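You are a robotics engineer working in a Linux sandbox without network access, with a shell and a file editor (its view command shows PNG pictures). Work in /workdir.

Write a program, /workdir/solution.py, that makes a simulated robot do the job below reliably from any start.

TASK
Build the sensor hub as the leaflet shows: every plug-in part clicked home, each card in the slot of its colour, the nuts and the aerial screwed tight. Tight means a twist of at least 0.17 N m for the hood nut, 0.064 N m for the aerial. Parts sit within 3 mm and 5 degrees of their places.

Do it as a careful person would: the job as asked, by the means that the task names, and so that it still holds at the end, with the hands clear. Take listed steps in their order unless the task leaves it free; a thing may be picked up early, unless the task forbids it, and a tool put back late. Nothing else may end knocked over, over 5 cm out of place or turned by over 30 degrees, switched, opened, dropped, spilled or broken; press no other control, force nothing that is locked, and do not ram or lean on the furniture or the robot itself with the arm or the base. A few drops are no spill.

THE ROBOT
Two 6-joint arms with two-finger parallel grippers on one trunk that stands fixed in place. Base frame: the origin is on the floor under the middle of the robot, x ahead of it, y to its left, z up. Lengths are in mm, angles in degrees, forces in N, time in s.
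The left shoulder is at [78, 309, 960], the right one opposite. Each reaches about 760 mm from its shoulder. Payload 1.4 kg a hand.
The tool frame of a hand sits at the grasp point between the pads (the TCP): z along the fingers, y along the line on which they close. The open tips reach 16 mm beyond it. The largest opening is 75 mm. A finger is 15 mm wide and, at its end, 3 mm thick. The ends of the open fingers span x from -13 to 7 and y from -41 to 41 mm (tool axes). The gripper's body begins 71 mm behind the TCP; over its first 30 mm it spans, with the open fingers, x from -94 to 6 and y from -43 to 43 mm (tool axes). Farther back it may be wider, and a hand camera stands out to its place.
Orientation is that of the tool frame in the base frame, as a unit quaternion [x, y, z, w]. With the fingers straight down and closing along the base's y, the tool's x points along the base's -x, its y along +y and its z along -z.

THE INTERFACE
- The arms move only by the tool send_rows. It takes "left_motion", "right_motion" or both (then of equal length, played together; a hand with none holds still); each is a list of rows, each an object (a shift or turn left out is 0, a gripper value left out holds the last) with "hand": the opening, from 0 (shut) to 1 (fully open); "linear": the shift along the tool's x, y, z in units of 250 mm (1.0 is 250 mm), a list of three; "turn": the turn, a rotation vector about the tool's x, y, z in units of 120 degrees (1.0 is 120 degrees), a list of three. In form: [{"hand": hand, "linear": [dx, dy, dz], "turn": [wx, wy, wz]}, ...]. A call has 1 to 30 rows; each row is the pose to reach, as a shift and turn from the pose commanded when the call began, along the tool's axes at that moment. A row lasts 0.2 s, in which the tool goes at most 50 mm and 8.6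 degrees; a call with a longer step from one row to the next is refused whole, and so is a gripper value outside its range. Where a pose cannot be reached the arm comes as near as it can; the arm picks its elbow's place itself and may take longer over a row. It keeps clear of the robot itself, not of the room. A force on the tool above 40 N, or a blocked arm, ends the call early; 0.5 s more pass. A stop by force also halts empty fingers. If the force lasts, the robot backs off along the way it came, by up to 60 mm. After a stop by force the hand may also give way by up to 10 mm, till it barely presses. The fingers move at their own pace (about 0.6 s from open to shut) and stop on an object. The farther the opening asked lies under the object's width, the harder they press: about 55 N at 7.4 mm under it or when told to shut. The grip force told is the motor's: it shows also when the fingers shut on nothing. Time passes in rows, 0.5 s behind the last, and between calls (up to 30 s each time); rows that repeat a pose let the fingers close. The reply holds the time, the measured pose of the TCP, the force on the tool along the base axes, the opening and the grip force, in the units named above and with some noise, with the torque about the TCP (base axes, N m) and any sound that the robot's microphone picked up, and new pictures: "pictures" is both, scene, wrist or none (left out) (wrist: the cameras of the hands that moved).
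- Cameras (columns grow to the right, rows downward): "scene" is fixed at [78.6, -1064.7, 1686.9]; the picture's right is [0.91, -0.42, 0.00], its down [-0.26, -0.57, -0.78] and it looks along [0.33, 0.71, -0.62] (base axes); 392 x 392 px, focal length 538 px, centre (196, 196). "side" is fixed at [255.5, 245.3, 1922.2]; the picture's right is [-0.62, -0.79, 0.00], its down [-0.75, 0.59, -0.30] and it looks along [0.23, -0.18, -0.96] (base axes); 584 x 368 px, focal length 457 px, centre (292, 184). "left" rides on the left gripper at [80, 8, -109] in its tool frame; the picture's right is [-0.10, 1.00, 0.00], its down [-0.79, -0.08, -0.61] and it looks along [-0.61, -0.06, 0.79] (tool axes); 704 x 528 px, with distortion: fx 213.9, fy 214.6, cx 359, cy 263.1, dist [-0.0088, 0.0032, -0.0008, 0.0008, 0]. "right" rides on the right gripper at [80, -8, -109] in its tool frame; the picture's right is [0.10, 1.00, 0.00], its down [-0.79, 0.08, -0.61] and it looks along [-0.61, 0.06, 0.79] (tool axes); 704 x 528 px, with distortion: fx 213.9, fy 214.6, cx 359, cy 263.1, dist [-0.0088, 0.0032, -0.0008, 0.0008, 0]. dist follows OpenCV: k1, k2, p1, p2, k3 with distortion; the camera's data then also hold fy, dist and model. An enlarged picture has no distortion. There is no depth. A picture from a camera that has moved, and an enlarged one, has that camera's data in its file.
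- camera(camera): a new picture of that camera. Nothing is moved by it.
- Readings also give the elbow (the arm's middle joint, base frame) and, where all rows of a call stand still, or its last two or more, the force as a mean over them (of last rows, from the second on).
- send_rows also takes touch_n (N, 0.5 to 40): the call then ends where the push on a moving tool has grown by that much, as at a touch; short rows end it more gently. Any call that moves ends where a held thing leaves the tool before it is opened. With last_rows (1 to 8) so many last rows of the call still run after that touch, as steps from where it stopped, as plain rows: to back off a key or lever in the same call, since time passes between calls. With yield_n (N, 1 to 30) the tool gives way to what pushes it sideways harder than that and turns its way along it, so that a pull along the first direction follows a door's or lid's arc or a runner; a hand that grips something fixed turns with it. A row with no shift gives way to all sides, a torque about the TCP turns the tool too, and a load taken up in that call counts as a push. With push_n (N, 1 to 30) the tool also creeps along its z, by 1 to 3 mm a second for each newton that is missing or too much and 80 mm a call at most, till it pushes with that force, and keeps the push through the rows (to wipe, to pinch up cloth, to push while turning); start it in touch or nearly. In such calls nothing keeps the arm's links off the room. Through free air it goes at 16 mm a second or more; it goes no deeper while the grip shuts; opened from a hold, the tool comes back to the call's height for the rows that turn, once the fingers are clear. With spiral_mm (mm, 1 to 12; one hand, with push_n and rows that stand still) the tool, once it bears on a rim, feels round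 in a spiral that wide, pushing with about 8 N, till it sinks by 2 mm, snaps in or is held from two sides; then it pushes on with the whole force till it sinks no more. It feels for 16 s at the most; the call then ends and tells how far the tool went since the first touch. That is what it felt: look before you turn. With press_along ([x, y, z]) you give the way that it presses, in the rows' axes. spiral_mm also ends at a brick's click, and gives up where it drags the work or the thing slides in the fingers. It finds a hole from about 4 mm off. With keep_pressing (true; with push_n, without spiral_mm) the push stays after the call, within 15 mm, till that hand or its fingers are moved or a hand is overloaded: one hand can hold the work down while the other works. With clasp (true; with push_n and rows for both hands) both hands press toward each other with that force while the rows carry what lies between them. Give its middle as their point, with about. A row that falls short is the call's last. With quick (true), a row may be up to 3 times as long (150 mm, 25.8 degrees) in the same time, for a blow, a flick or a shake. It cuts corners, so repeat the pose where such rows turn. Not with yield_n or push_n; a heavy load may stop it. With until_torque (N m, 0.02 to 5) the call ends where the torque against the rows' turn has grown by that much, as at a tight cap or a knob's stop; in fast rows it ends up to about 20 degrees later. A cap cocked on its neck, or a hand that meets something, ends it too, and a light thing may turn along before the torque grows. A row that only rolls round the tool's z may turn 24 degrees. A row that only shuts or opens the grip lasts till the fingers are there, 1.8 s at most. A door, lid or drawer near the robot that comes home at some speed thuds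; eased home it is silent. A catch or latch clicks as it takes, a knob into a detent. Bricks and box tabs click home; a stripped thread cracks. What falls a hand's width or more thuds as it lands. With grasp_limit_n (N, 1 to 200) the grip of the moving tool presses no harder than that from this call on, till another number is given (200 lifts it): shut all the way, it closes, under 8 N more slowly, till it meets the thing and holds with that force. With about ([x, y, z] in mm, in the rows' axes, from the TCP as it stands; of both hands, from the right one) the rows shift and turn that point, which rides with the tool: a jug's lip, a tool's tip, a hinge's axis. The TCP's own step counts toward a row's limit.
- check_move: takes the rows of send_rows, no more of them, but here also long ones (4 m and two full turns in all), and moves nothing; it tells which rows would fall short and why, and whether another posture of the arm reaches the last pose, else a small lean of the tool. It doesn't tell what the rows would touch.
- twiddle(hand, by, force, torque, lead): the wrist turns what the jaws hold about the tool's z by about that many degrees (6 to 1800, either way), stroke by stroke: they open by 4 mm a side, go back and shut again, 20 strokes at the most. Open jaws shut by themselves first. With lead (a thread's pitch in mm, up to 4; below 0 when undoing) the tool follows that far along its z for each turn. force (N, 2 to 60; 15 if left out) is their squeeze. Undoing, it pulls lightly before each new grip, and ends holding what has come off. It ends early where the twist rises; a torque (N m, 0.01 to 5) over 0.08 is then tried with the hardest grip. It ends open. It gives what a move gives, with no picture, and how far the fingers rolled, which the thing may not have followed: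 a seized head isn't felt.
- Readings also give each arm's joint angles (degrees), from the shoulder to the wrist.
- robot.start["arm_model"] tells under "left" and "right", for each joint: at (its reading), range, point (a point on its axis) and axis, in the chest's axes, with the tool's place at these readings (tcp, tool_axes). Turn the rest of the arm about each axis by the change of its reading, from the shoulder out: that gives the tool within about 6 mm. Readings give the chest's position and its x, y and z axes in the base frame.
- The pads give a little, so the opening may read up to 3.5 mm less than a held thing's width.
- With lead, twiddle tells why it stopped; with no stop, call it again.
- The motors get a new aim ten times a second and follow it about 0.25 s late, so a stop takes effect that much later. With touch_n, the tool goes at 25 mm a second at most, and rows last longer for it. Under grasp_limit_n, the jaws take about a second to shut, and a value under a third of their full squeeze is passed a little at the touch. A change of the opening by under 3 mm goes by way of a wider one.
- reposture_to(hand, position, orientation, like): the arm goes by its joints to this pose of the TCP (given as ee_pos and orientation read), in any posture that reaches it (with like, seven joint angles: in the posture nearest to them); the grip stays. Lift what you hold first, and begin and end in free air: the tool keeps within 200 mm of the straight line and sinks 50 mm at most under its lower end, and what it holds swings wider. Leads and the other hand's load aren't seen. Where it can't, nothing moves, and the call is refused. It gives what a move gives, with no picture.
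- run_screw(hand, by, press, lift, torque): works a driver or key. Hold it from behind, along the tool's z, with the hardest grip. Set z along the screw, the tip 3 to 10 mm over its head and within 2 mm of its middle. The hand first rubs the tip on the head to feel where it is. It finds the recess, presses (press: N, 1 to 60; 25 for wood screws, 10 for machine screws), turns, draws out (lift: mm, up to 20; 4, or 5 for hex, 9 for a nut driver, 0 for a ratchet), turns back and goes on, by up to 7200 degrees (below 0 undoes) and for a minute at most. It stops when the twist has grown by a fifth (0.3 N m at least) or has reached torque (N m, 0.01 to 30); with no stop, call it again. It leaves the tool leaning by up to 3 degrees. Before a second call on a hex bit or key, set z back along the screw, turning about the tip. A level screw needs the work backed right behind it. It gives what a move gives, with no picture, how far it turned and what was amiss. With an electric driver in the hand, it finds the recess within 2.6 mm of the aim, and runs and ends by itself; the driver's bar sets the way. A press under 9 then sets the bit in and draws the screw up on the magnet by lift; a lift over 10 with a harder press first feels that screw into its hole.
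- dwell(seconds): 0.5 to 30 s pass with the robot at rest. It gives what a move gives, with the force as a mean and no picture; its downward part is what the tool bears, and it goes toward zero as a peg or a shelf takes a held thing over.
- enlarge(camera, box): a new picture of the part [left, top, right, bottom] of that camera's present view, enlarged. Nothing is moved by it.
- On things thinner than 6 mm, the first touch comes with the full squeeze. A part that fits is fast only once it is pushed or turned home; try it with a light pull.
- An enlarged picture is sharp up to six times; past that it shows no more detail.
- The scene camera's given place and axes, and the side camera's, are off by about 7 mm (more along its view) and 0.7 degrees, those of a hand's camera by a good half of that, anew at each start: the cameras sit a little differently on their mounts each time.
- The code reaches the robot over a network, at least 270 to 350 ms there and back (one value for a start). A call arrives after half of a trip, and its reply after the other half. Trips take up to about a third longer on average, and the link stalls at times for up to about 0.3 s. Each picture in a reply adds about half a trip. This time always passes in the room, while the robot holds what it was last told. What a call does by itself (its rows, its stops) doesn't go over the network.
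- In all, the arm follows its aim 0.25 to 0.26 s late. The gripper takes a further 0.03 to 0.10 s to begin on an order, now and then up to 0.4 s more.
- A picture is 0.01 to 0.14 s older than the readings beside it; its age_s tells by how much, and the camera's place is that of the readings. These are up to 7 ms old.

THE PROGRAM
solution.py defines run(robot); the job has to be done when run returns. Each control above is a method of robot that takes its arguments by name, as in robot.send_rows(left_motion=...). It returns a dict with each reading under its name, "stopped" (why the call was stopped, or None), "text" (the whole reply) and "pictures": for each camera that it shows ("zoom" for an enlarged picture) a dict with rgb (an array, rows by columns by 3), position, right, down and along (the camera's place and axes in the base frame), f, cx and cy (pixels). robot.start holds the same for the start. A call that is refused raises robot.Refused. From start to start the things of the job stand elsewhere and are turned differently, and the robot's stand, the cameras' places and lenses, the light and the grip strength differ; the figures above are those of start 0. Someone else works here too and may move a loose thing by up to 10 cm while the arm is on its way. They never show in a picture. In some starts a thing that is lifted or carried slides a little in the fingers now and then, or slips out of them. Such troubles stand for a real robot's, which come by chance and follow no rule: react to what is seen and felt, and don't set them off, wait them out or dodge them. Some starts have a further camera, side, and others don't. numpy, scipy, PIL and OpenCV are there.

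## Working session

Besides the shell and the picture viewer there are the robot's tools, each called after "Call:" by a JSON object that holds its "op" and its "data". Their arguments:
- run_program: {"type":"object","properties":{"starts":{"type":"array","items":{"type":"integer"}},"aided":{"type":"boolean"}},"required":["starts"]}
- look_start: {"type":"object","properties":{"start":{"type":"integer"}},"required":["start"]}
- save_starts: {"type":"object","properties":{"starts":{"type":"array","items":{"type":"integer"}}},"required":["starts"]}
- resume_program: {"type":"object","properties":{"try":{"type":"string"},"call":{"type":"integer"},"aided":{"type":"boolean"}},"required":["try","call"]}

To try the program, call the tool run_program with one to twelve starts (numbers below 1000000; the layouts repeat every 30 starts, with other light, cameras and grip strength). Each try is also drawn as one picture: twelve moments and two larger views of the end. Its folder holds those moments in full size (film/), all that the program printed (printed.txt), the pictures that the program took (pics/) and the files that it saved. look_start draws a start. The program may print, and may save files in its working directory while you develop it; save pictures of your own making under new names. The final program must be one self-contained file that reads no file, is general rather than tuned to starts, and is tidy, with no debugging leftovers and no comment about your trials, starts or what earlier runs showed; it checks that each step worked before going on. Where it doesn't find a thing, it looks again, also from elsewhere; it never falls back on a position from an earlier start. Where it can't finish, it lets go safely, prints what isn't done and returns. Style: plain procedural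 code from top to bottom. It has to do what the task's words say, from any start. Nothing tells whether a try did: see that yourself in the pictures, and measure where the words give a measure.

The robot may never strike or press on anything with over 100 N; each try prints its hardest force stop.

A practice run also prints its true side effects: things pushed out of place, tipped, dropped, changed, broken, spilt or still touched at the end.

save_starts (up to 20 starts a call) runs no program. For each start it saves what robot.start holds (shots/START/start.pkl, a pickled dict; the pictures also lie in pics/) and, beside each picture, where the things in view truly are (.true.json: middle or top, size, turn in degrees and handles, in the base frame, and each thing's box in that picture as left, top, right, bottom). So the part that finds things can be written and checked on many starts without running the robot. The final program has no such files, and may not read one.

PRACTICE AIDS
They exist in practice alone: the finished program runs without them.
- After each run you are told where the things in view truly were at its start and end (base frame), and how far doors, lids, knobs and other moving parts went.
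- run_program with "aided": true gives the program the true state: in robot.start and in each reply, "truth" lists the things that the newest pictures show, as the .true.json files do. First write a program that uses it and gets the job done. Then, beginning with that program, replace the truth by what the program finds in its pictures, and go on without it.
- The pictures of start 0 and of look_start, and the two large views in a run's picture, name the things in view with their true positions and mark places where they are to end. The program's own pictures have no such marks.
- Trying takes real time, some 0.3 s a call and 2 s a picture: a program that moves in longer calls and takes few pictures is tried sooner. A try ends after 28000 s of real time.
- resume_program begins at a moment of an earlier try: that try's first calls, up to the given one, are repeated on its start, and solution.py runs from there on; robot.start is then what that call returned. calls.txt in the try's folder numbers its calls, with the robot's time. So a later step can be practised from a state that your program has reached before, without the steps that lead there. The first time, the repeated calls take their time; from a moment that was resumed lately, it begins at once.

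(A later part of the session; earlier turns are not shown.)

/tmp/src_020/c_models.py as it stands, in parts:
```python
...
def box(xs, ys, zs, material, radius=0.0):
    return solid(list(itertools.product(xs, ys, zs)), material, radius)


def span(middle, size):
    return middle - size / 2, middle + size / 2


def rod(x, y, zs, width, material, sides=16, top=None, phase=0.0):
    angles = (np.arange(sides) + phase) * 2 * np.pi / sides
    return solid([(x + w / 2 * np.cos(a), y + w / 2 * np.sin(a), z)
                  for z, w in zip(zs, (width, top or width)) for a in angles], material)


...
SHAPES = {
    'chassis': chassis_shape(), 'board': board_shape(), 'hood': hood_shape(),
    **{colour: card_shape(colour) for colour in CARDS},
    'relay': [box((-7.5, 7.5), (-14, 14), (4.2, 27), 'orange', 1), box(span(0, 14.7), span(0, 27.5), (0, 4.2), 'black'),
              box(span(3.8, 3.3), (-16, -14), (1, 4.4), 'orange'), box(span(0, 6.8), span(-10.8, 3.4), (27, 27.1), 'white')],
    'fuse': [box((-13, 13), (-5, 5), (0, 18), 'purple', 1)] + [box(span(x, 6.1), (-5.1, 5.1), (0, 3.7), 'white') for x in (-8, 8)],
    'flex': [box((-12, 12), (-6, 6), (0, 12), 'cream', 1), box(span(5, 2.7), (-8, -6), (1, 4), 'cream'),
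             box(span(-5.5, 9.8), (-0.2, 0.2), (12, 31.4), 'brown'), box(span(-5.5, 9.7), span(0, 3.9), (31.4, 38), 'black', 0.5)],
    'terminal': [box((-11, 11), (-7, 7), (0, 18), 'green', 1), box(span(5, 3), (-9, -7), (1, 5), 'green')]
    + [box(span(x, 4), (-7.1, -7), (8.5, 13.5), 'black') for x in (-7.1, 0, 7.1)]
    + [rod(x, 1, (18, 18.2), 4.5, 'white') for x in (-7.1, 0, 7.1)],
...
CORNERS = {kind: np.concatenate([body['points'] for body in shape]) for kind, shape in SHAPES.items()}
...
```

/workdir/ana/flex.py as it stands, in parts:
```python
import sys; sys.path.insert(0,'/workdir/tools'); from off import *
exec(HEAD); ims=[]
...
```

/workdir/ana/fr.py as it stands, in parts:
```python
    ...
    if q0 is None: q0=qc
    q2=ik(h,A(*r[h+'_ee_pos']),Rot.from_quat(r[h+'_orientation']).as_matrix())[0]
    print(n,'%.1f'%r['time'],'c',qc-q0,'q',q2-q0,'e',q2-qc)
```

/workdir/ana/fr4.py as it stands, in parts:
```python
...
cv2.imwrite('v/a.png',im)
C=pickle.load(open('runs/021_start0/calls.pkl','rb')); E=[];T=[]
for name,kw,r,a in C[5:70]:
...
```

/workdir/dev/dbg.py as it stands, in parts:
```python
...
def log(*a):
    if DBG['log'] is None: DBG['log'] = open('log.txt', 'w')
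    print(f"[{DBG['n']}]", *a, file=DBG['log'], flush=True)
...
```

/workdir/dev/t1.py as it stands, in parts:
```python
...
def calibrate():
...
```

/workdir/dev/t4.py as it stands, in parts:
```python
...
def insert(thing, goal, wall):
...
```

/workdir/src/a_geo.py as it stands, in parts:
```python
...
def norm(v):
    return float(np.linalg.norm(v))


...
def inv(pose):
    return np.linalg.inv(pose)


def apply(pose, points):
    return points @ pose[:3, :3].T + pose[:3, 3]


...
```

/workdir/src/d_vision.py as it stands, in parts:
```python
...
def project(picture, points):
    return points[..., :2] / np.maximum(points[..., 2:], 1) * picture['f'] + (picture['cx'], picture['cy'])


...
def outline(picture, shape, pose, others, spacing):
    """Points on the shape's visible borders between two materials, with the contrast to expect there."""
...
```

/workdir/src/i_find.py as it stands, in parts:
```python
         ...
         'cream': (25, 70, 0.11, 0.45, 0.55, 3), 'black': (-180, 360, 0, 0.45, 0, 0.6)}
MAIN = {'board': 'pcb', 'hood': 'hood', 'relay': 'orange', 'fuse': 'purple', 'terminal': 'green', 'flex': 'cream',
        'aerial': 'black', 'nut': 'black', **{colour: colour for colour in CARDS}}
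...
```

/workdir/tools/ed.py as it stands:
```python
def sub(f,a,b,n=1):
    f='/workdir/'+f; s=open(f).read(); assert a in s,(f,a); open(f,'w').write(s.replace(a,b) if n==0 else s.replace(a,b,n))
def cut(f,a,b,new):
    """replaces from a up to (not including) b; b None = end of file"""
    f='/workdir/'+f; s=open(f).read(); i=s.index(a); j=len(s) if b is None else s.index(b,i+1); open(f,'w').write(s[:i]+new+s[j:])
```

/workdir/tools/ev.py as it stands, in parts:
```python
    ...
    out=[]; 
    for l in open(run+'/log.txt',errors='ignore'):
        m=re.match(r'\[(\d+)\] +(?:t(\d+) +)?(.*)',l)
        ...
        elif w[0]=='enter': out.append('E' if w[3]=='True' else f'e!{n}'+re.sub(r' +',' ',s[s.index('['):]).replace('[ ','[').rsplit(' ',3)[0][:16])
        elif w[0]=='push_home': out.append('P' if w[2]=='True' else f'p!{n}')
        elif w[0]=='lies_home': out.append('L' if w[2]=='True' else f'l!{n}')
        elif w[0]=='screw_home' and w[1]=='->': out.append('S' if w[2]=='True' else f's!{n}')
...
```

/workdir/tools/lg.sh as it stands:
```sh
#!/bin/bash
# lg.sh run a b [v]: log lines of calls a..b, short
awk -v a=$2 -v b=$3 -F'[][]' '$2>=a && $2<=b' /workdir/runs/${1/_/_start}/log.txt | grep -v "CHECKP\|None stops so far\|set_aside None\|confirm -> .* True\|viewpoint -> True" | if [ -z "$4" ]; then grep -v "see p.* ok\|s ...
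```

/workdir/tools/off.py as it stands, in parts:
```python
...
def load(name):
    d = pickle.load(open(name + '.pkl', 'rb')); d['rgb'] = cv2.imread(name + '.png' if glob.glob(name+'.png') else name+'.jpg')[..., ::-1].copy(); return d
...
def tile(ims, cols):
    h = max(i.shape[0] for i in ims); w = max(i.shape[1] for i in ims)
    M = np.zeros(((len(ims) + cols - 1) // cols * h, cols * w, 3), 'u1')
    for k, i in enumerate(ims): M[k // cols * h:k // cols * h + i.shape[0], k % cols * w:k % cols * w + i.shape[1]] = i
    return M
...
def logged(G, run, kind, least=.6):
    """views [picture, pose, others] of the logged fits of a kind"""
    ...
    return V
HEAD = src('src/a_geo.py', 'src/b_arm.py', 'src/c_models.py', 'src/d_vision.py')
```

View /workdir/v/a.png

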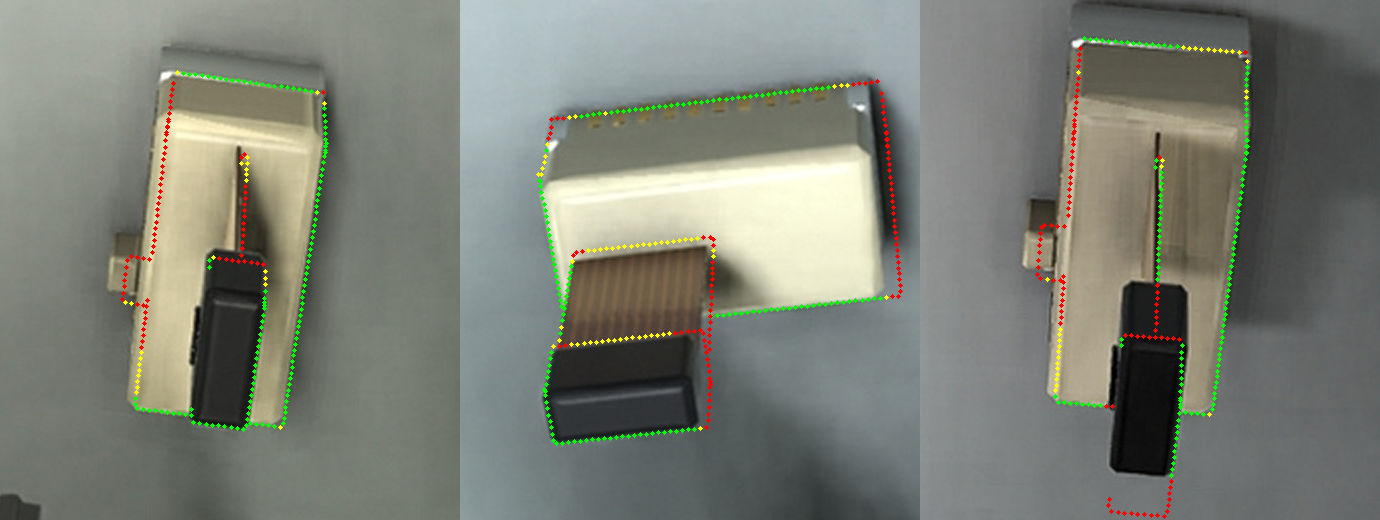

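```bash
cd /workdir; export OMP_NUM_THREADS=1; cat > ana/crops.py <<'E'
# crops.py kind run count : close-up crops of logged fits, from varied directions
import sys; sys.path.insert(0,'/workdir/tools'); from off import *
exec(src(*sorted(f[9:] for f in glob.glob('/workdir/src/[a-d]_*.py')))); kind=sys.argv[1]; V=[]
for n in sorted(glob.glob(f'/workdir/runs/{sys.argv[2]}*/p[0-9]*.pkl')):
    d=pickle.load(open(n,'rb'))
    for f in d['fits']:
        if f['kind']==kind and f['ok'] and d['f']/f['pose'][2,3]>float(sys.argv[4]):
            e=inv(f['pose'])[:3,3]; V.append((np.degrees(np.arctan2(e[1],e[0])),np.degrees(np.arcsin(e[2]/norm(e))),n,f))
V=[v for v in V if v[1]<float(sys.argv[5])]; V.sort(key=lambda v:v[0]); ims=[]; print(len(V))
for i in np.linspace(0,len(V)-1,int(sys.argv[3])).astype(int):
    az,el,n,f=V[i]; d=load(n[:-4]); U=project(d,apply(f['pose'],CORNERS[kind])); m=(U.min(0)+U.max(0))/2; k=300/np.ptp(U,axis=0).max()
    im=cv2.warpAffine((255*(d['rgb']/255.)**(1/1.2)).astype('u1'),np.array([[k,0,175-k*(m[0]-.5)-.5],[0,k,175-k*(m[1]-.5)-.5]]),(350,350),flags=cv2.INTER_CUBIC)
    for u in (project(d,apply(f['pose'],outline(d,SHAPES[kind],f['pose'],(),9/k)[0]))-m)*k+175: im[int(u[1])%350,int(u[0])%350]=(255,0,255)
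    cv2.putText(im,f'{n[14:-4]} {az:.0f} {el:.0f}',(2,12),0,.4,(255,255,0)); ims.append(im)
out('a',tile(ims,4))
E
python3 ana/crops.py flex 023 12 4.5 62
```

```text
44
```

View /workdir/v/a.png

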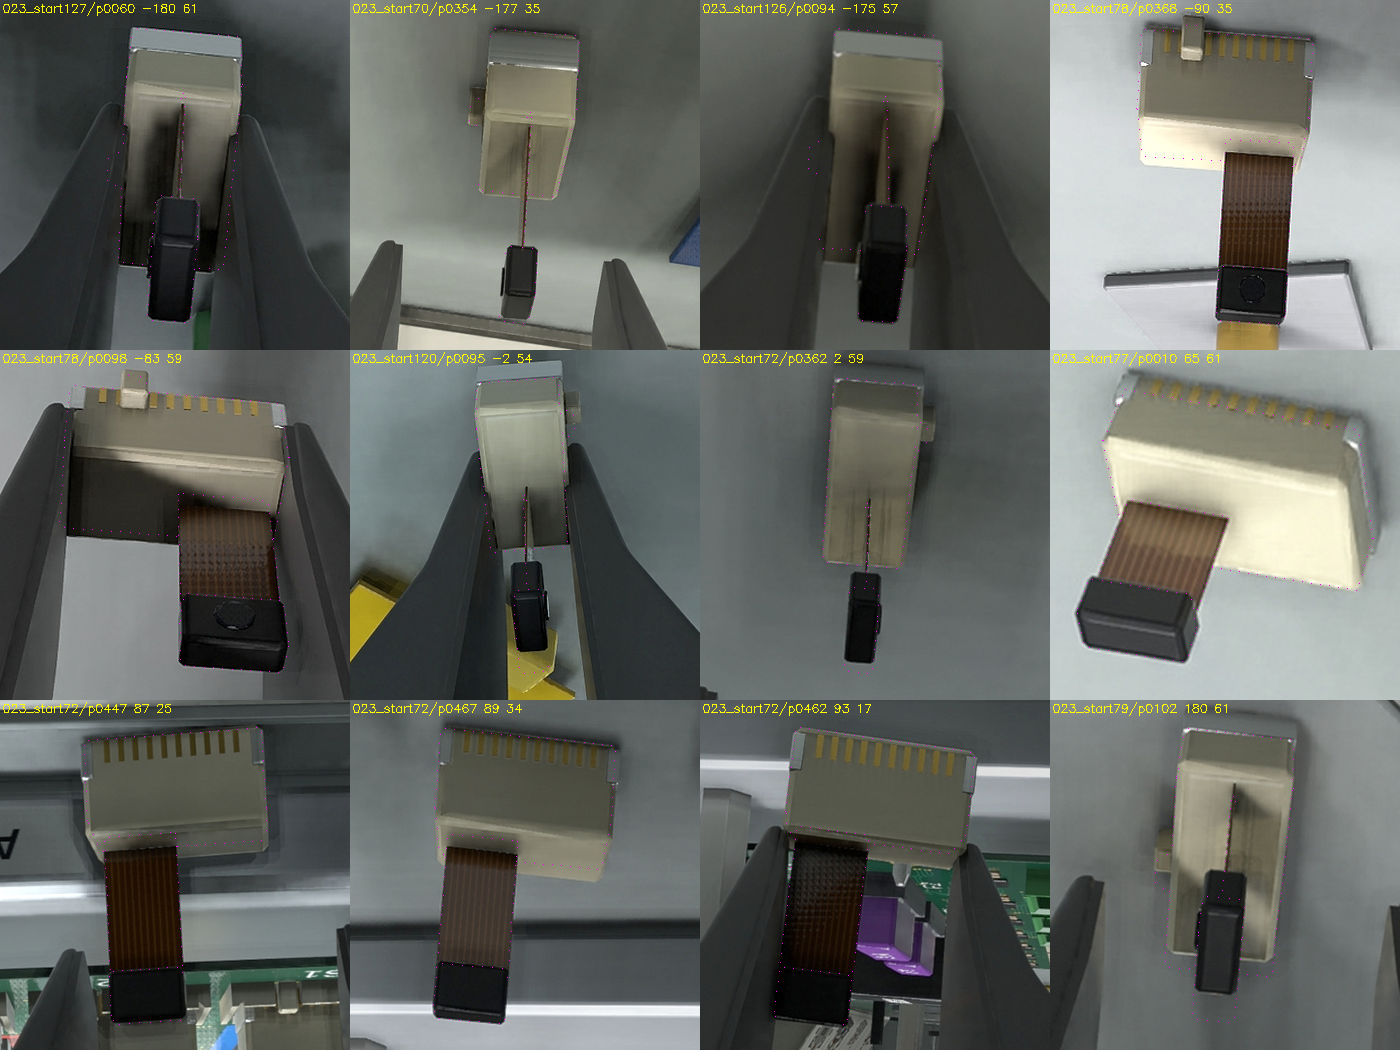

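```bash
cd /workdir; export OMP_NUM_THREADS=1; cat > ana/cal2.py <<'E'
import sys; sys.path.insert(0,'/workdir/tools'); from off import *
exec(HEAD); G=globals(); kind=sys.argv[1]
M={'flex':(lambda P:[box(span(0,P['L']),span(0,P['W']),(0,12),'cream',P['r']),box(span(P['kx'],P['kw']),(-P['ky'],-6),(P['k0'],P['k1']),'cream'),
   *[box((s*P['cx'],s*(P['L']/2+.1))[::s],span(0,P['W']+.2),(-.01,P['cz']),'table',.4) for s in(-1,1)],
   box(span(P['x'],P['rw']),(-.2,.2),(12,P['z0']),'brown'),box(span(P['x'],P['bw']),span(0,P['bt']),(P['z0'],P['z1']),'black',.5)],
   dict(L=24,W=12,r=1,kx=5,kw=2.7,ky=8,k0=1,k1=4,cx=10.3,cz=5,x=-5.5,rw=9.8,z0=31.4,z1=38,bw=9.7,bt=3.9),['W','kx','kw','ky','k0','k1','cx','cz','x','rw','z0','z1','bw','bt']),
 'fuse':(lambda P:[box(span(0,P['L']),span(0,P['W']),(0,P['H']),'purple',P['r'])]+[box(span(x*P['x'],P['w']),span(0,P['W']+.2),(0,P['h']),'white') for x in(-1,1)],dict(L=26,W=10,H=18,r=1,x=8,w=6.1,h=3.7),['W','H','r','x','w','h']),
 'relay':(lambda P:[box(span(0,P['L']),span(0,P['W']),(P['b'],P['H']),'orange',P['r']),box(span(0,P['l']),span(0,P['w']),(0,P['b']),'black'),box(span(3.8,3.3),(-16,-14),(1,4.4),'orange'),box(span(0,6.8),span(P['y'],3.4),(P['H'],P['H']+.1),'white')],dict(L=15,W=28,b=4.2,H=27,r=1,l=14.7,w=27.5,y=-10.8),['L','b','H','r','l','w','y']),
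 'terminal':(lambda P:[box(span(0,P['L']),span(0,P['W']),(0,P['H']),'green',P['r']),box(span(5,3),(-9,-7),(1,5),'green')]+[box(span(x*P['p'],4),(-7.1,-7),(P['a'],P['b']),'black') for x in(-1,0,1)]+[rod(x*P['p'],P['y'],(P['H'],P['H']+.2),P['d'],'white') for x in(-1,0,1)],dict(L=22,W=14,H=18,r=1,p=7.1,a=8.5,b=13.5,y=1,d=4.5),['W','H','r','p','a','b','y','d'])}
make,P,free=M[kind]; V=[v for v in logged(G,'023',kind,.65) if v[0]['f']/v[1][2,3]>5]; print(len(V)); V=V[::max(1,len(V)//50)]
calibrate(G,make,P,V,free,4,(3,3,3,2,2,2))
E
python3 ana/cal2.py flex 2>&1 | tail -3 | sed 's/share //g'; python3 ana/cal2.py fuse 2>&1 | tail -3| sed 's/share //g'
```

```text
56
0.96 0.90 0.75 0.86 0.84 0.82 0.75 0.80 0.92 0.83 0.68 0.89 0.84 0.87 0.87 0.86 0.86 0.85 0.58 0.74 0.92 0.89 0.88 0.73 0.90 0.84 0.90 0.90 0.74 0.66 0.82 0.77 0.81 0.92 0.69 0.73 0.91 0.85 0.90 0.85 0.92 0.72 0.78 0.84 0.78 0.72 0.82 0.76 0.77 0.72 0.71 0.78 0.90 0.79 0.90 0.90 
W=12.32, kx=5.16, kw=2.83, ky=8.38, k0=1.26, k1=3.05, cx=10.26, cz=5.18?, x=-5.46, rw=9.71, z0=30.40, z1=37.04, bw=9.69, bt=3.81
36
0.72 0.95 0.92 0.75 0.92 0.92 0.90 0.86 0.96 0.90 0.86 0.88 0.97 0.98 0.94 0.79 0.97 0.96 0.92 0.83 0.81 0.95 0.91 0.90 0.79 0.79 0.94 0.86 0.92 0.82 0.93 0.89 0.84 0.77 0.97 0.79 
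W=10.03, H=18.49, r=1.00?, x=8.17, w=6.25, h=4.98?
```

```bash
cd /workdir; export OMP_NUM_THREADS=1; python3 ana/cal2.py relay 2>&1 | tail -3 | sed 's/share //g'; python3 ana/cal2.py terminal 2>&1 | tail -3| sed 's/share //g'; python3 ana/crops.py fuse 023 8 4.5 75
```

```text
117
0.93 0.86 0.86 0.87 0.87 0.85 0.89 0.86 0.90 0.83 0.92 0.88 0.92 0.86 0.91 0.88 0.90 0.85 0.89 0.81 0.92 0.86 0.83 0.79 0.92 0.83 0.81 0.82 0.79 0.91 0.82 0.87 0.86 0.84 0.88 0.90 0.83 0.86 0.88 0.88 0.86 0.79 0.82 0.85 0.83 0.85 0.86 0.86 0.88 0.76 0.84 0.72 0.69 0.83 0.93 0.78 0.85 0.81 0.87 
L=14.87, b=4.21, H=26.64, r=1.00?, l=14.12, w=27.18, y=-10.77
48
0.93 0.93 0.93 0.91 0.87 0.92 0.91 0.87 0.94 0.88 0.81 0.97 0.87 0.89 0.94 0.93 0.96 0.94 0.96 0.95 0.93 0.93 0.89 0.91 0.89 0.92 0.92 0.98 0.91 0.94 0.97 0.94 0.88 0.96 0.94 0.92 0.90 0.90 0.89 0.96 0.92 0.90 0.88 0.94 0.91 0.88 0.92 0.92 
W=13.97, H=17.56, r=1.00?, p=7.12, a=8.74, b=13.14, y=1.00, d=4.45
45
```

View /workdir/v/a.png

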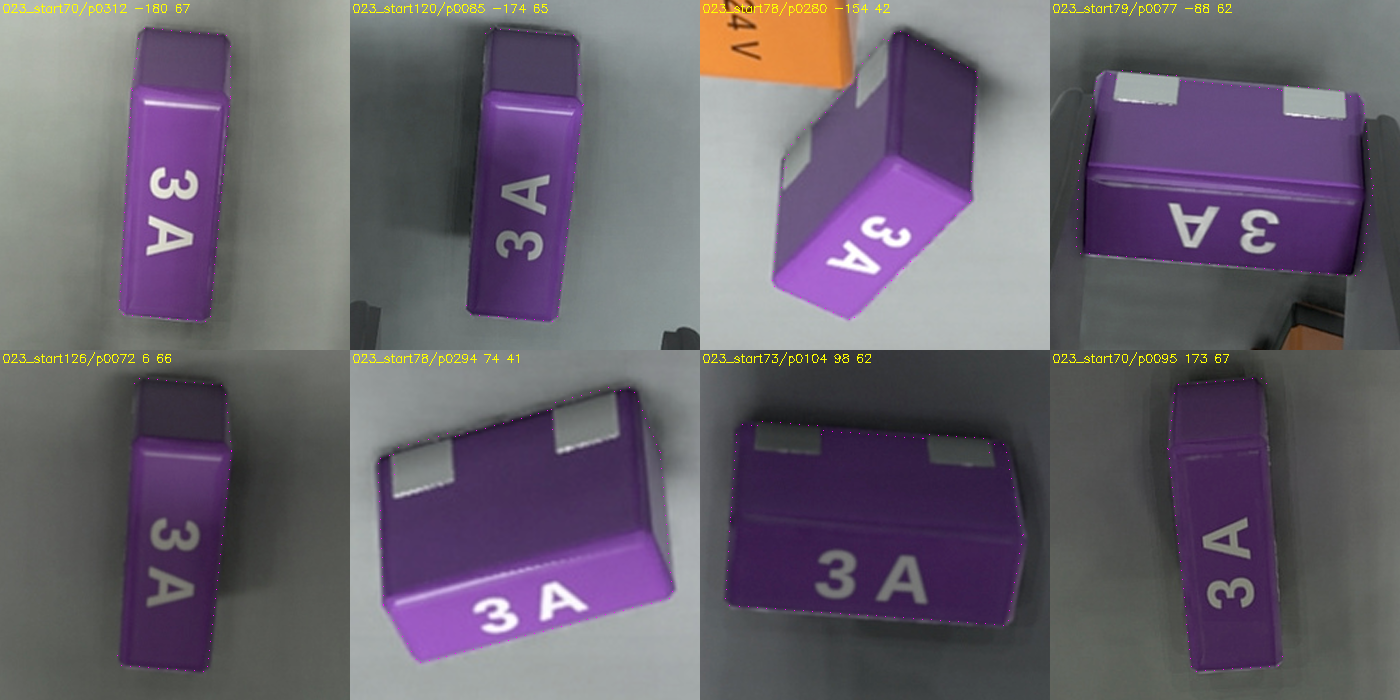

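```bash
cd /workdir; export OMP_NUM_THREADS=1; python3 - <<'E'
exec(open('tools/ed.py').read())
sub('src/c_models.py',"""    'flex': [box((-12, 12), (-6, 6), (0, 12), 'cream', 1), box(span(5, 2.7), (-8, -6), (1, 4), 'cream'),
             box(span(-5.5, 9.8), (-0.2, 0.2), (12, 31.4), 'brown'), box(span(-5.5, 9.7), span(0, 3.9), (31.4, 38), 'black', 0.5)],""",
"""    'flex': [box((-12, 12), (-6.1, 6.1), (0, 12), 'cream', 1), box(span(5.1, 2.9), (-8.3, -6), (1, 3.4), 'cream'),
             box(span(-5.5, 9.7), (-0.2, 0.2), (12, 30.7), 'brown'), box(span(-5.5, 9.7), span(0, 3.8), (30.7, 37.4), 'black', 0.5)]
    + [box(span(x, 1.8), (-6.2, 6.2), (0, 5.1), 'table', 0.4) for x in (-11.2, 11.2)],""")
sub('src/c_models.py',"(-5.1, 5.1), (0, 3.7), 'white')","(-5.1, 5.1), (0, 5), 'white')")
sub('src/c_models.py',"(8.5, 13.5), 'black')","(8.8, 13.3), 'black')")
sub('src/c_models.py',"box(span(0, 14.7), span(0, 27.5), (0, 4.2), 'black')","box(span(0, 14.3), span(0, 27.3), (0, 4.2), 'black')")
E
cat > ana/ins.py <<'E'
import sys,re; sys.path.insert(0,'/workdir/tools'); from off import *
rows=[]
for run in sorted(glob.glob(f'/workdir/runs/{sys.argv[1]}_start*')):
    C=pickle.load(open(run+'/calls.pkl','rb')); L=open(run+'/log.txt',errors='ignore').read().split('\n'); ref=[int(l[1:l.index(']')]) for l in L if 'REFUSED' in l]
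    def P(n,h):
        n-=1+sum(r<=n for r in ref)
        while h+'_ee_pos' not in C[n][2]: n-=1
        r=C[n][2]; R=Rot.from_quat(r[h+'_orientation']).as_matrix(); return np.array(r[h+'_ee_pos'])+R[:,2]*22,R
    for l in L:
        m=re.match(r'\[(\d+)\] +t\d+ +(.*)',l)
        if not m: continue
        n,w=int(m.group(1)),m.group(2).split()
        if w[0]=='pick' and w[1]!='->': tag=w[4]+w[6]
        if w[0]=='line_up' and w[1]!='->': h,kind,seq=w[1],w[2],[]
        if w[0]=='bear' and 'seq' in dir(): seq.append(['b',n,''])
        if w[0]=='enter': seq.append(['e' if w[3]=='False' else 'E',n,m.group(2)[m.group(2).index('[')+1:].split()[:3]]); seq[:]=[s for i,s in enumerate(seq) if not(s[0]=='b' and i+1<len(seq) and seq[i+1][1]==s[1])]
        if w[0] in('push_home','lies_home'):
            seq.append(['P' if w[2]=='True' else 'p',n,m.group(2)[m.group(2).index('[')+1:].split()[:3]])
            if w[2]=='True':
                p,R=P(n,h); x=R[:,0].copy(); x[2]=0; x/=np.linalg.norm(x); A=np.array([x,np.cross([0,0,1],x),[0,0,1]])
                rows.append((kind,f"{kind} {run[-2:]} {h[0]}{tag} "+' '.join(f"{k}({','.join(f'{v:.1f}' for v in A@(P(i,h)[0]-p))})" for k,i,e in seq[:-1])+' est '+','.join(seq[-1][2])))
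for k,s in sorted(rows): print(s)
E
python3 ana/ins.py 023
```

```text
blue 71 rw56tilt1 E(0.6,-0.4,5.0) est 0.3,-0.3,-1.1
blue 73 rw56tilt1 E(0.3,-0.7,9.6) est 0.8,0.1,-2.1
blue 77 rw56tilt2 b(-3.1,0.3,18.2) e(-5.8,-1.0,2.1) E(0.7,-1.2,5.6) est -0.,-0.2,-0.4
blue 79 rw56tilt0 E(0.7,-1.2,3.9) est 0.6,0.2,-1.8
board 70 lw22tilt9 b(-0.4,3.4,5.9) e(-3.5,5.1,5.7) E(0.0,0.0,0.0) est -0.1,0.2,0.5
board 71 lw39tilt20 E(0.0,0.0,0.0) est 0.7,-0.,1.8
board 72 lw22tilt35 E(0.0,0.0,0.0) est -0.,0.7,0.7
board 73 lw22tilt9 b(0.1,3.6,6.9) e(-2.9,5.7,7.0) E(0.0,0.0,0.0) est -0.7,0.7,-0.1
board 76 lw22tilt19 E(0.0,0.0,0.0) est -0.7,0.5,0.7
board 77 lw39tilt0 b(-1.9,-3.0,5.9) e(-0.1,-0.0,5.0) E(0.0,0.0,0.0) est 0.6,0.5,0.6
board 78 lw22tilt34 b(-5.7,-0.0,7.3) e(-8.1,0.4,8.0) E(0.0,0.0,0.0) est 0.3,-1.3,1.7
board 79 rw22tilt43 E(0.0,0.0,0.0) est 0.2,-0.,0.2
flex 70 lw12tilt0 E(-2.4,-1.2,4.3) est -1.2,-0.,0.
flex 70 rw12tilt10 E(0.0,0.0,0.0) est 0.1,-0.4,0.8
flex 72 lw24tilt28 E(0.0,0.0,0.0) est -0.5,-1.1,0.6
flex 72 rw12tilt0 E(0.0,0.0,0.0) est 0.2,-0.3,0.4
flex 72 rw12tilt10 E(0.0,0.0,0.0) est 0.2,-0.8,0.3
flex 78 lw12tilt0 E(0.0,0.0,0.0) est 0.1,-1.1,2.7
flex 78 lw24tilt36 E(0.0,0.0,0.0) est 0.1,-0.3,-1.2
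fuse 70 lw26tilt20 E(0.0,0.0,0.0) est -0.7,0.1,-0.5
fuse 70 rw10tilt0 E(-1.3,-0.1,1.9) est -0.6,-0.1,0.7
fuse 72 lw26tilt20 E(-0.2,0.2,4.2) est -0.7,0.1,-0.7
fuse 72 rw10tilt0 E(0.2,0.7,0.5) p(0.4,0.5,-0.2) E(-0.7,0.4,3.9) p(-0.1,-0.7,-0.2) E(-0.7,0.5,3.9) p(1.0,-0.1,-0.4) E(0.5,0.8,0.9) p(0.3,0.2,-0.1) E(-0.3,1.3,3.6) est -0.4,-0.6,0.1
hood 20 rw56tilt28 b(-4.0,-4.3,12.0) e(-11.8,-1.9,12.9) b(-4.9,-2.9,12.1) e(-11.8,-3.1,12.9) b(-1.7,-1.3,7.2) e(-1.7,-0.8,6.7) E(0.0,0.0,0.0) est 0.9,0.,0.8
hood 25 rw56tilt20 E(0.0,0.0,0.0) est -0.5,0.4,1.
hood 26 rw18tilt28 E(0.0,0.0,0.0) est 0.9,-0.3,-0.
hood 27 rw56tilt20 b(2.4,-0.6,10.2) e(0.6,-0.6,9.2) b(0.8,2.1,10.9) E(0.0,0.0,0.0) est -0.3,1.3,-0.2
red 71 rw56tilt1 E(0.3,0.4,3.9) est 0.4,0.2,-0.8
red 73 rw56tilt20 b(-2.4,-1.6,19.5) e(-8.3,-1.6,18.9) b(-0.9,-3.5,19.7) e(2.6,-4.2,0.7) E(-0.0,-0.1,10.8) est 1.5,0.5,-2.3
red 79 rw56tilt28 b(-1.6,-1.4,17.4) E(0.1,-0.7,5.4) est 1.3,0.2,-1.7
relay 70 rw28tilt0 E(-1.5,-0.5,5.1) est -0.2,-0.8,0.4
relay 70 rw28tilt0 E(0.5,0.3,5.4) est -0.2,0.5,1.
relay 70 rw28tilt10 E(1.3,0.2,6.8) p(1.0,-0.4,6.4) E(0.1,1.7,6.2) p(0.1,2.2,6.1) E(0.3,1.3,6.1) est -0.,0.7,-1.9
relay 72 lw15tilt28 E(-1.4,1.8,6.8) est -0.4,-1.,0.
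relay 72 lw15tilt36 e(-3.6,1.6,6.2) E(0.7,0.9,5.6) est 0.4,0.8,-0.
relay 72 rw28tilt0 E(-0.8,0.2,5.3) est 0.6,-0.7,-0.1
relay 76 lw15tilt28 e(-2.7,5.6,7.9) e(-2.2,5.5,7.8) E(-2.1,1.6,5.8) est -2.3,0.1,-0.7
relay 76 rw15tilt0 E(-1.1,0.2,5.1) est -0.7,-1.3,-0.
relay 76 rw15tilt20 E(-0.4,0.8,3.9) est -0.1,-1.1,-1.2
relay 78 lw15tilt36 E(0.8,3.0,6.4) est -0.4,1.8,-0.2
relay 78 lw15tilt36 E(0.9,1.5,5.0) est -0.5,0.4,0.8
yellow 71 rw56tilt10 b(-2.6,1.3,19.2) e(-3.6,-0.3,3.1) E(1.4,0.9,5.2) est -0.5,-1.1,-0.5
yellow 73 lw32tilt37 E(-0.4,-0.1,4.4) est 0.8,-0.2,-0.5
yellow 77 rw56tilt1 E(-1.8,0.9,10.4) est -1.4,-1.7,-2.
yellow 79 rw56tilt1 E(0.1,-1.4,5.8) est 1.4,0.3,-2.2
```

```bash
cd /workdir; W=140 tools/lg.sh 023_70 200 226 v | grep -v "viewpoint\|see.*chassis"; echo; W=140 tools/lg.sh 023_120 182 226 v | grep -v "viewpoint\|see.*chassis"
```

```text
[200] t405 pick -> True width 21.7
[200] t405 line_up left board goal [433.5 -13.2 767.1] y-91.2 l0.1
[203] see p203 l board ok sh 0.86 chi 4 srch 18 d [-0.1 1.7 1 -0.2 -0.1 -0.2] sd [0.2 0.5 0.6 0.2 0.2 0.2] 0.9s
[204] see p204 r board ok sh 0.77 chi 5 srch 16 d [1 0.8 -0.7 -0.1 0.4 0.2] sd [1.2 1.5 0.7 0.2 0.2 0.2] 0.8s
[205] t420 settle -> [1.5 -0.1 0.4] F[-1 -0 -2]
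[206] see p206 l board ok sh 0.83 chi 1 srch 10 d [-0.2 -0.2 0.4 0 -0 -0 ] sd [0.2 0.4 0.6 0.2 0.2 0.2] 0.8s
[207] see p207 r board ok sh 0.79 chi 1 srch 12 d [0.1 0.2 -0.1 -0.2 -0.1 0.1] sd [1.2 1.4 1 0.2 0.2 0.2] 0.7s
[208] t426 settle -> [0.8 -0.1 0.2] F[0 0 0]
[208] t426 line_up -> ['left', 'right'] [0.4 -0.7 13.9 -0.1 -0.1 0.2] q[39 58 57 57 96 34]
[209] see p209 l board ok sh 0.85 chi 1 srch 9 d [-0.2 -0 0.2 0 0 0 ] sd [0.2 0.4 0.7 0.2 0.2 0.2] 0.4s
[210] see p210 r board ok sh 0.80 chi 3 srch 11 d [0.1 0.3 -0.1 -0.3 -0.2 -0.1] sd [1.2 1.3 1.1 0.2 0.2 0.2] 0.7s
[215] t436 settle -> [2 0.6 0.9] F[-4 3 -1]
[216] t439 bear -> [2.4 6.6 0.8] F[2 -3 3]
[216] t439 feel_round from [1.7 -1.6 6.6]
[217] t445 enter -> board False [3.4 4.8 6.3 1.5 -0.5 0.3]
[219] see p219 l board ok sh 0.85 chi 1 srch 8 d [-0.1 -0 0.1 0.1 0 0 ] sd [0.2 0.4 0.7 0.2 0.2 0.2] 0.4s
[220] see p220 r board ok sh 0.80 chi 12 srch 11 d [1.1 0.3 0.2 -0.1 -0.2 -0.2] sd [1.2 1.3 1.1 0.2 0.2 0.2] 0.7s
[225] t455 settle -> [1.9 4.5 0.8] F[-0 0 -2]
[226] t458 bear -> [1 0 0.1] F[3 -3 -1]
[226] t458 enter -> board True [-0.5 0.8 0 0.1 -0 -0 ]

[183] see p183 r hood ok sh 0.55 chi 10 srch 21 d [-0.4 3.2 -2.1 1.5 -0.6 -0 ] sd [0.3 0.7 0.6 0.2 0.2 0.2] 0.4s
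[184] see p184 l hood NO sh 0.58 chi 46 srch 16 d [1.8 -0.7 1.4 -1.4 -0.7 1.3] sd [2.7 4.8 1.6 0.4 0.3 0.7] 0.2s
[184] see p184 l hood ok sh 0.69 chi 9 srch 30 d [1 -3.5 7.4 -4.5 0.2 0.3] sd [42.6 69.4 18.6 3 1.4 7.1] 0.3s
[185] t395 settle -> [2.8 -3.1 0.8] F[3 3 -1]
[186] see p186 r hood NO sh 0.71 chi 82 srch 15 d [0.3 0.4 -6.2 3 0.1 -0.1] sd [0.3 0.7 0.5 0.2 0.2 0.2] 0.3s
[186] see p186 r hood ok sh 0.72 chi 5 srch 24 d [0.3 0.4 -6.2 3 0.1 -0.1] sd [0.3 0.7 0.5 0.2 0.2 0.2] 0.3s
[187] see p187 l hood ok sh 0.65 chi 13 srch 15 d [1.5 1.9 -2.8 -0.7 0 -0.4] sd [1.3 1.3 0.6 0.2 0.2 0.2] 0.3s
[189] t402 settle -> [1.7 -2.2 2.5] F[-0 0 -3]
[189] t402 line_up -> ['right', 'left'] [0 -1.8 19.8 0.2 0 -2.5] q[45 39 78 40 110 44]
[190] see p190 r hood ok sh 0.73 chi 1 srch 9 d [0.1 -0.3 0.4 0.2 0 0.2] sd [0.3 0.7 0.5 0.2 0.2 0.2] 0.2s
[191] see p191 l hood ok sh 0.69 chi 9 srch 11 d [-1 0.5 0 -0.1 -0.2 -0 ] sd [1.3 1.4 0.6 0.2 0.2 0.2] 0.3s
[196] t411 settle -> [4.1 4.5 0.8] F[1 -1 -2]
[197] t414 bear -> [5.8 11.1 1.2] F[-2 1 9]
[197] t414 feel_round from [4.6 3.6 11.1]
[198] t420 enter -> hood False [-1.5 14.3 11.9 2.8 0.4 -1.2]
[200] see p200 r hood ok sh 0.72 chi 2 srch 8 d [0.3 -0.6 0.5 0 -0.1 0.1] sd [0.3 0.7 0.5 0.2 0.2 0.2] 0.2s
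[201] see p201 l hood ok sh 0.67 chi 2 srch 11 d [1 0.8 -0.4 -0.1 -0 -0.2] sd [1.4 1.4 0.6 0.2 0.2 0.2] 0.3s
[206] t431 settle -> [4.8 5.7 1 ] F[-1 1 -3]
[207] t434 bear -> [6 11.6 1.3] F[-1 0 8]
[207] t434 feel_round from [5.8 1.7 11.6]
[208] t441 enter -> hood False [-2.3 14.6 11.9 2.9 0.2 -0.7]
[210] see p210 r hood ok sh 0.71 chi 1 srch 8 d [0.2 -0.6 0.5 0 -0 0.1] sd [0.3 0.7 0.5 0.2 0.2 0.2] 0.2s
[211] see p211 l hood ok sh 0.65 chi 4 srch 11 d [0.1 -0.3 -0.9 -0.2 -0.1 0.1] sd [1.3 1.4 0.6 0.2 0.2 0.2] 0.2s
[216] t451 settle -> [2.4 4 0.4] F[-1 1 -1]
[217] t454 bear -> [3.2 6.3 2.3] F[-3 2 6]
[217] t454 feel_round from [3 -1.2 6.3]
[218] t461 enter -> hood False [2.1 3 6 1.7 -1.7 1 ]
[220] see p220 r hood ok sh 0.69 chi 16 srch 8 d [0.7 -0.6 0.6 -0.1 -0.6 -0.1] sd [0.3 0.7 0.5 0.2 0.2 0.2] 0.2s
[221] see p221 l hood ok sh 0.74 chi 11 srch 10 d [0.9 0.6 0.1 -0.2 -0.6 -0.2] sd [1.3 1.3 0.6 0.2 0.2 0.2] 0.2s
[225] t470 settle -> [1.7 3.7 0.1] F[-1 -2 -3]
[226] t473 bear -> [1.1 -0.2 0.3] F[0 0 -2]
[226] t473 enter -> hood True [0.6 -0.9 -0.2 0 0.3 -0.1]
```

```bash
cd /workdir; export OMP_NUM_THREADS=1; cat > tools/steps.py <<'E'
# steps.py run hand a b : joint steps, lags and tool shifts call by call
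import sys,re; sys.path.insert(0,'/workdir/tools'); from off import *
run='/workdir/runs/'+sys.argv[1].replace('_','_start'); h={'l':'left','r':'right'}[sys.argv[2]]; C=pickle.load(open(run+'/calls.pkl','rb')); last=None
for n in range(int(sys.argv[3]),int(sys.argv[4])+1):
    name,kw,r,A=C[n-1]
    if name=='enlarge' or h+'_ee_pos' not in r: continue
    q,a,p=A[h]['q'],A[h]['aim'],np.array(r[h+'_ee_pos'])
    if last: print(n,name[:4],'da',(a-last[1]).round(1),'dq',(q-last[0]).round(1),'lag',(a-q).round(1),'dp',(p-last[2]).round(1))
    last=q,a,p
E
python3 tools/steps.py 023_70 l 208 226 | sed 's/  */ /g; s/\[ /[/g; s/\. / /g'; echo; python3 tools/steps.py 023_120 r 189 217 | sed 's/  */ /g; s/\[ /[/g; s/\. / /g'
```

```text
211 send da [-0.2 0.5 -0.4 -0.7 0.3 -1 ] dq [-0.1 0.9 -0.2 -0.3 0.1 -0.3] lag [-0 0.4 -0.6 -0.6 -0.1 -0.4] dp [0.6 0.4 -6 ]
212 send da [-0.1 -1.9 -0.2 0.8 -0.5 1 ] dq [-0 -0.1 -0.7 0.2 -0.2 0.2] lag [-0 -1.4 -0.1 -0 -0.4 0.4] dp [2 -2.3 4 ]
213 send da [-0 2.2 -0.6 0.2 0.4 -1.1] dq [-0.1 0.1 -0 -0 0 -0.3] lag [0.1 0.7 -0.7 0.2 -0 -0.4] dp [0.5 1.1 -1.1]
214 send da [-0.1 -1 -0 -0 -0.7 0.4] dq [0 0.3 -1 0.7 -0.1 0 ] lag [-0.1 -0.6 0.3 -0.5 -0.6 -0 ] dp [0.6 -1.4 2 ]
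215 send da [0 1.6 -0.7 0.6 -0 0 ] dq [-0.1 0.8 -0.2 0.1 -0.2 -0 ] lag [0.1 0.2 -0.3 0 -0.5 -0 ] dp [-1.2 1.6 -5.7]
216 send da [0.4 -2 4.7 -4.1 1.4 0.6] dq [0.4 -2 3.9 -3.4 0.7 0.2] lag [0.1 0.2 0.5 -0.7 0.3 0.4] dp [-0.6 -0.9 -0.3]
217 send da [0 0 0 0 0 0.] dq [0 -0.1 0.2 -0.9 0.3 0.4] lag [0 0.2 0.3 0.2 -0 0 ] dp [2.7 -1.8 -0.3]
218 send da [-0.1 -2.2 -2 1.7 -0 -0 ] dq [-0.1 -0.1 -0.8 1.6 0 0 ] lag [0.1 -1.8 -0.8 0.4 -0.1 -0 ] dp [-0.9 2.2 4.2]
221 send da [-0.1 1.1 0.4 0.6 0 -0.8] dq [0.1 -0 -0.2 0.4 0.1 -0.4] lag [-0.1 -0.6 -0.2 0.6 -0.2 -0.4] dp [-0.6 0.6 1.4]
222 send da [0.1 1.1 -0.2 -0.6 0.1 0.4] dq [0.1 0.2 -0.4 0.6 -0 0 ] lag [-0.1 0.2 -0 -0.6 -0.1 0 ] dp [-1.3 0.1 -0.4]
223 send da [0.1 -0.9 -0.4 0.6 0.6 0.6] dq [0 -0 -0.3 0.3 0.1 0.3] lag [-0.1 -0.7 -0.1 -0.3 0.4 0.3] dp [0.3 -0.2 1.6]
224 send da [0 1.2 -0.3 0.3 0.1 -0.8] dq [0.1 0.1 -0 -0 0.2 -0.2] lag [-0.1 0.5 -0.4 0 0.3 -0.4] dp [0.1 0.3 -0.8]
225 send da [0.1 0.1 -0 -0 -0.4 0.3] dq [-0 0 0 -0.1 -0.1 -0 ] lag [-0 0.6 -0.5 0.1 0 -0 ] dp [-0.2 -0.1 -0.5]
226 send da [-0.6 -0.9 2.8 -2.8 -1.2 -0.6] dq [-0.5 0.4 1.9 -2.3 -0.8 -0.3] lag [-0.2 -0.7 0.4 -0.5 -0.3 -0.3] dp [0 2.2 -11.1]

192 send da [0 2.6 -0.2 -1.4 -0.4 -3 ] dq [0.2 0.3 0 -1 0 -2.2] lag [-0.1 0.2 -1.1 -1.4 0.3 -0.4] dp [1.6 1.7 -1.8]
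193 send da [-0.6 -1.1 0 0.5 -1.3 -0.1] dq [-0.5 -0.1 0 -0.1 -1 -0.2] lag [-0.3 -0.8 -1.1 -0.8 0.1 -0.3] dp [1.1 -0.7 0.7]
194 send da [0.3 1.1 0 -0.1 1.1 0.3] dq [0.1 0.1 -0.1 -0 0.6 0.1] lag [-0.1 0.2 -1 -0.9 0.6 -0 ] dp [1.1 -0.8 -0.6]
195 send da [0.1 -1 -0.1 -0 -0.7 -0.5] dq [0 -0 -0.1 -0.1 -0.2 -0.1] lag [-0 -0.8 -0.9 -0.8 0.1 -0.4] dp [0.1 1.3 0.9]
196 send da [0 1.2 -0.1 -0.1 0.3 -0.4] dq [-0 0 0.1 -0.4 0 -0.6] lag [0 0.3 -1.1 -0.4 0.4 -0.2] dp [1 0.4 -0.1]
197 send da [-0.4 1.7 3.7 -3.5 -1.1 0.9] dq [0.1 0.4 1.3 -2 0.4 0.2] lag [-0.5 1.7 1.3 -1.9 -1.2 0.6] dp [0.9 0.5 -7.2]
198 send da [0 0 0 0 0 0.] dq [-0.4 -0.1 0.5 -1.5 1.2 0.5] lag [-0.1 1.9 0.8 -0.4 -2.4 0.1] dp [7.2 -2.5 0.6]
199 send da [0.1 -4.2 -3.4 1.7 2.7 0 ] dq [0 -0.4 -0.7 1.5 0.4 -0.1] lag [-0.1 -2 -2 -0.2 -0.1 0.2] dp [-0.6 -2.2 5.1]
202 send da [0.3 -0.3 1.5 1.1 -2.4 -0.8] dq [0.1 -0.5 0.1 1.1 -2.7 -0.3] lag [0.2 -1.8 -0.6 -0.1 0.2 -0.3] dp [-8.5 3.6 1.5]
203 send da [-0.2 2.3 -0.6 -0.6 0.7 -0.3] dq [-0.2 0.2 0.1 -0 0.1 -0.4] lag [0.2 0.4 -1.3 -0.7 0.9 -0.2] dp [0.6 -2 -1.6]
204 send da [-0.2 -1.1 0.1 -0 -0.9 0.3] dq [0 -0 -0.1 -0.2 -0 0.1] lag [-0 -0.7 -1.1 -0.5 -0.1 -0 ] dp [0.8 0.9 0.8]
205 send da [0 -0 -0.1 0.8 -0.1 0.6] dq [0 -0 -0.1 0.8 -0.1 0.3] lag [-0 -0.7 -1.1 -0.6 -0.1 0.3] dp [-2.6 -1.5 -0.5]
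206 send da [0 -0 -0.1 -1 0.4 -0.3] dq [-0.1 0 -0.3 -0.5 0 -0 ] lag [0 -0.8 -0.9 -1.1 0.3 0 ] dp [3.1 2.1 2.2]
207 send da [0.4 3.3 2.9 -2.3 0.2 -0.4] dq [0.3 0.7 0.9 -1.6 1.1 -0.4] lag [0.1 1.8 1.2 -1.8 -0.6 0.1] dp [0.8 0.2 -8 ]
208 send da [0 0 0 0 0 0.] dq [-0.1 0.1 0.3 -1.6 1.2 0.3] lag [0.2 1.8 0.9 -0.2 -1.8 -0.2] dp [6.3 0 0.4]
209 send da [-0.2 -4.2 -3.7 1.6 2.1 0.2] dq [-0.2 -0.4 -1.6 1.8 0.1 -0.1] lag [0.2 -2 -1.2 -0.4 0.2 0.1] dp [2.7 -0.4 9.7]
212 send da [0.1 -0.5 1.9 1.3 -2.5 0.3] dq [0 -0.5 0.8 1.6 -2.4 0.2] lag [0.3 -2 -0.1 -0.7 0.1 0.2] dp [-11.9 -1.2 -3.4]
213 send da [-0.2 1.2 -0.7 -0.2 0.3 -0.7] dq [0 0 -0 -0 0 -0.] lag [0 -0.9 -0.8 -0.9 0.4 -0.5] dp [0 0.2 0 ]
214 send da [0 0 -0 -0 0.5 -0.1] dq [0 -0 -0 0 0.4 -0.1] lag [0 -0.9 -0.8 -0.9 0.5 -0.5] dp [0.4 -0.5 0.4]
215 send da [0 -0 -0 0 -0.7 0.4] dq [0 -0 -0.1 0.1 -0.3 -0.1] lag [0.1 -0.9 -0.7 -1 0.1 -0.1] dp [-0.4 0.9 0.6]
216 send da [0 1.3 -0.1 0.1 0.7 -0.1] dq [-0.1 0.1 0 -0.2 0.1 -0.1] lag [0.2 0.4 -0.9 -0.7 0.7 -0.1] dp [0.8 -0.6 -0.8]
217 send da [0.2 2 3.2 -3 -0.7 0.4] dq [0.9 0.7 1.8 -2.5 2.1 -0.5] lag [-0.5 1.6 0.6 -1.3 -2.1 0.9] dp [-1.3 0.3 -11.9]
```

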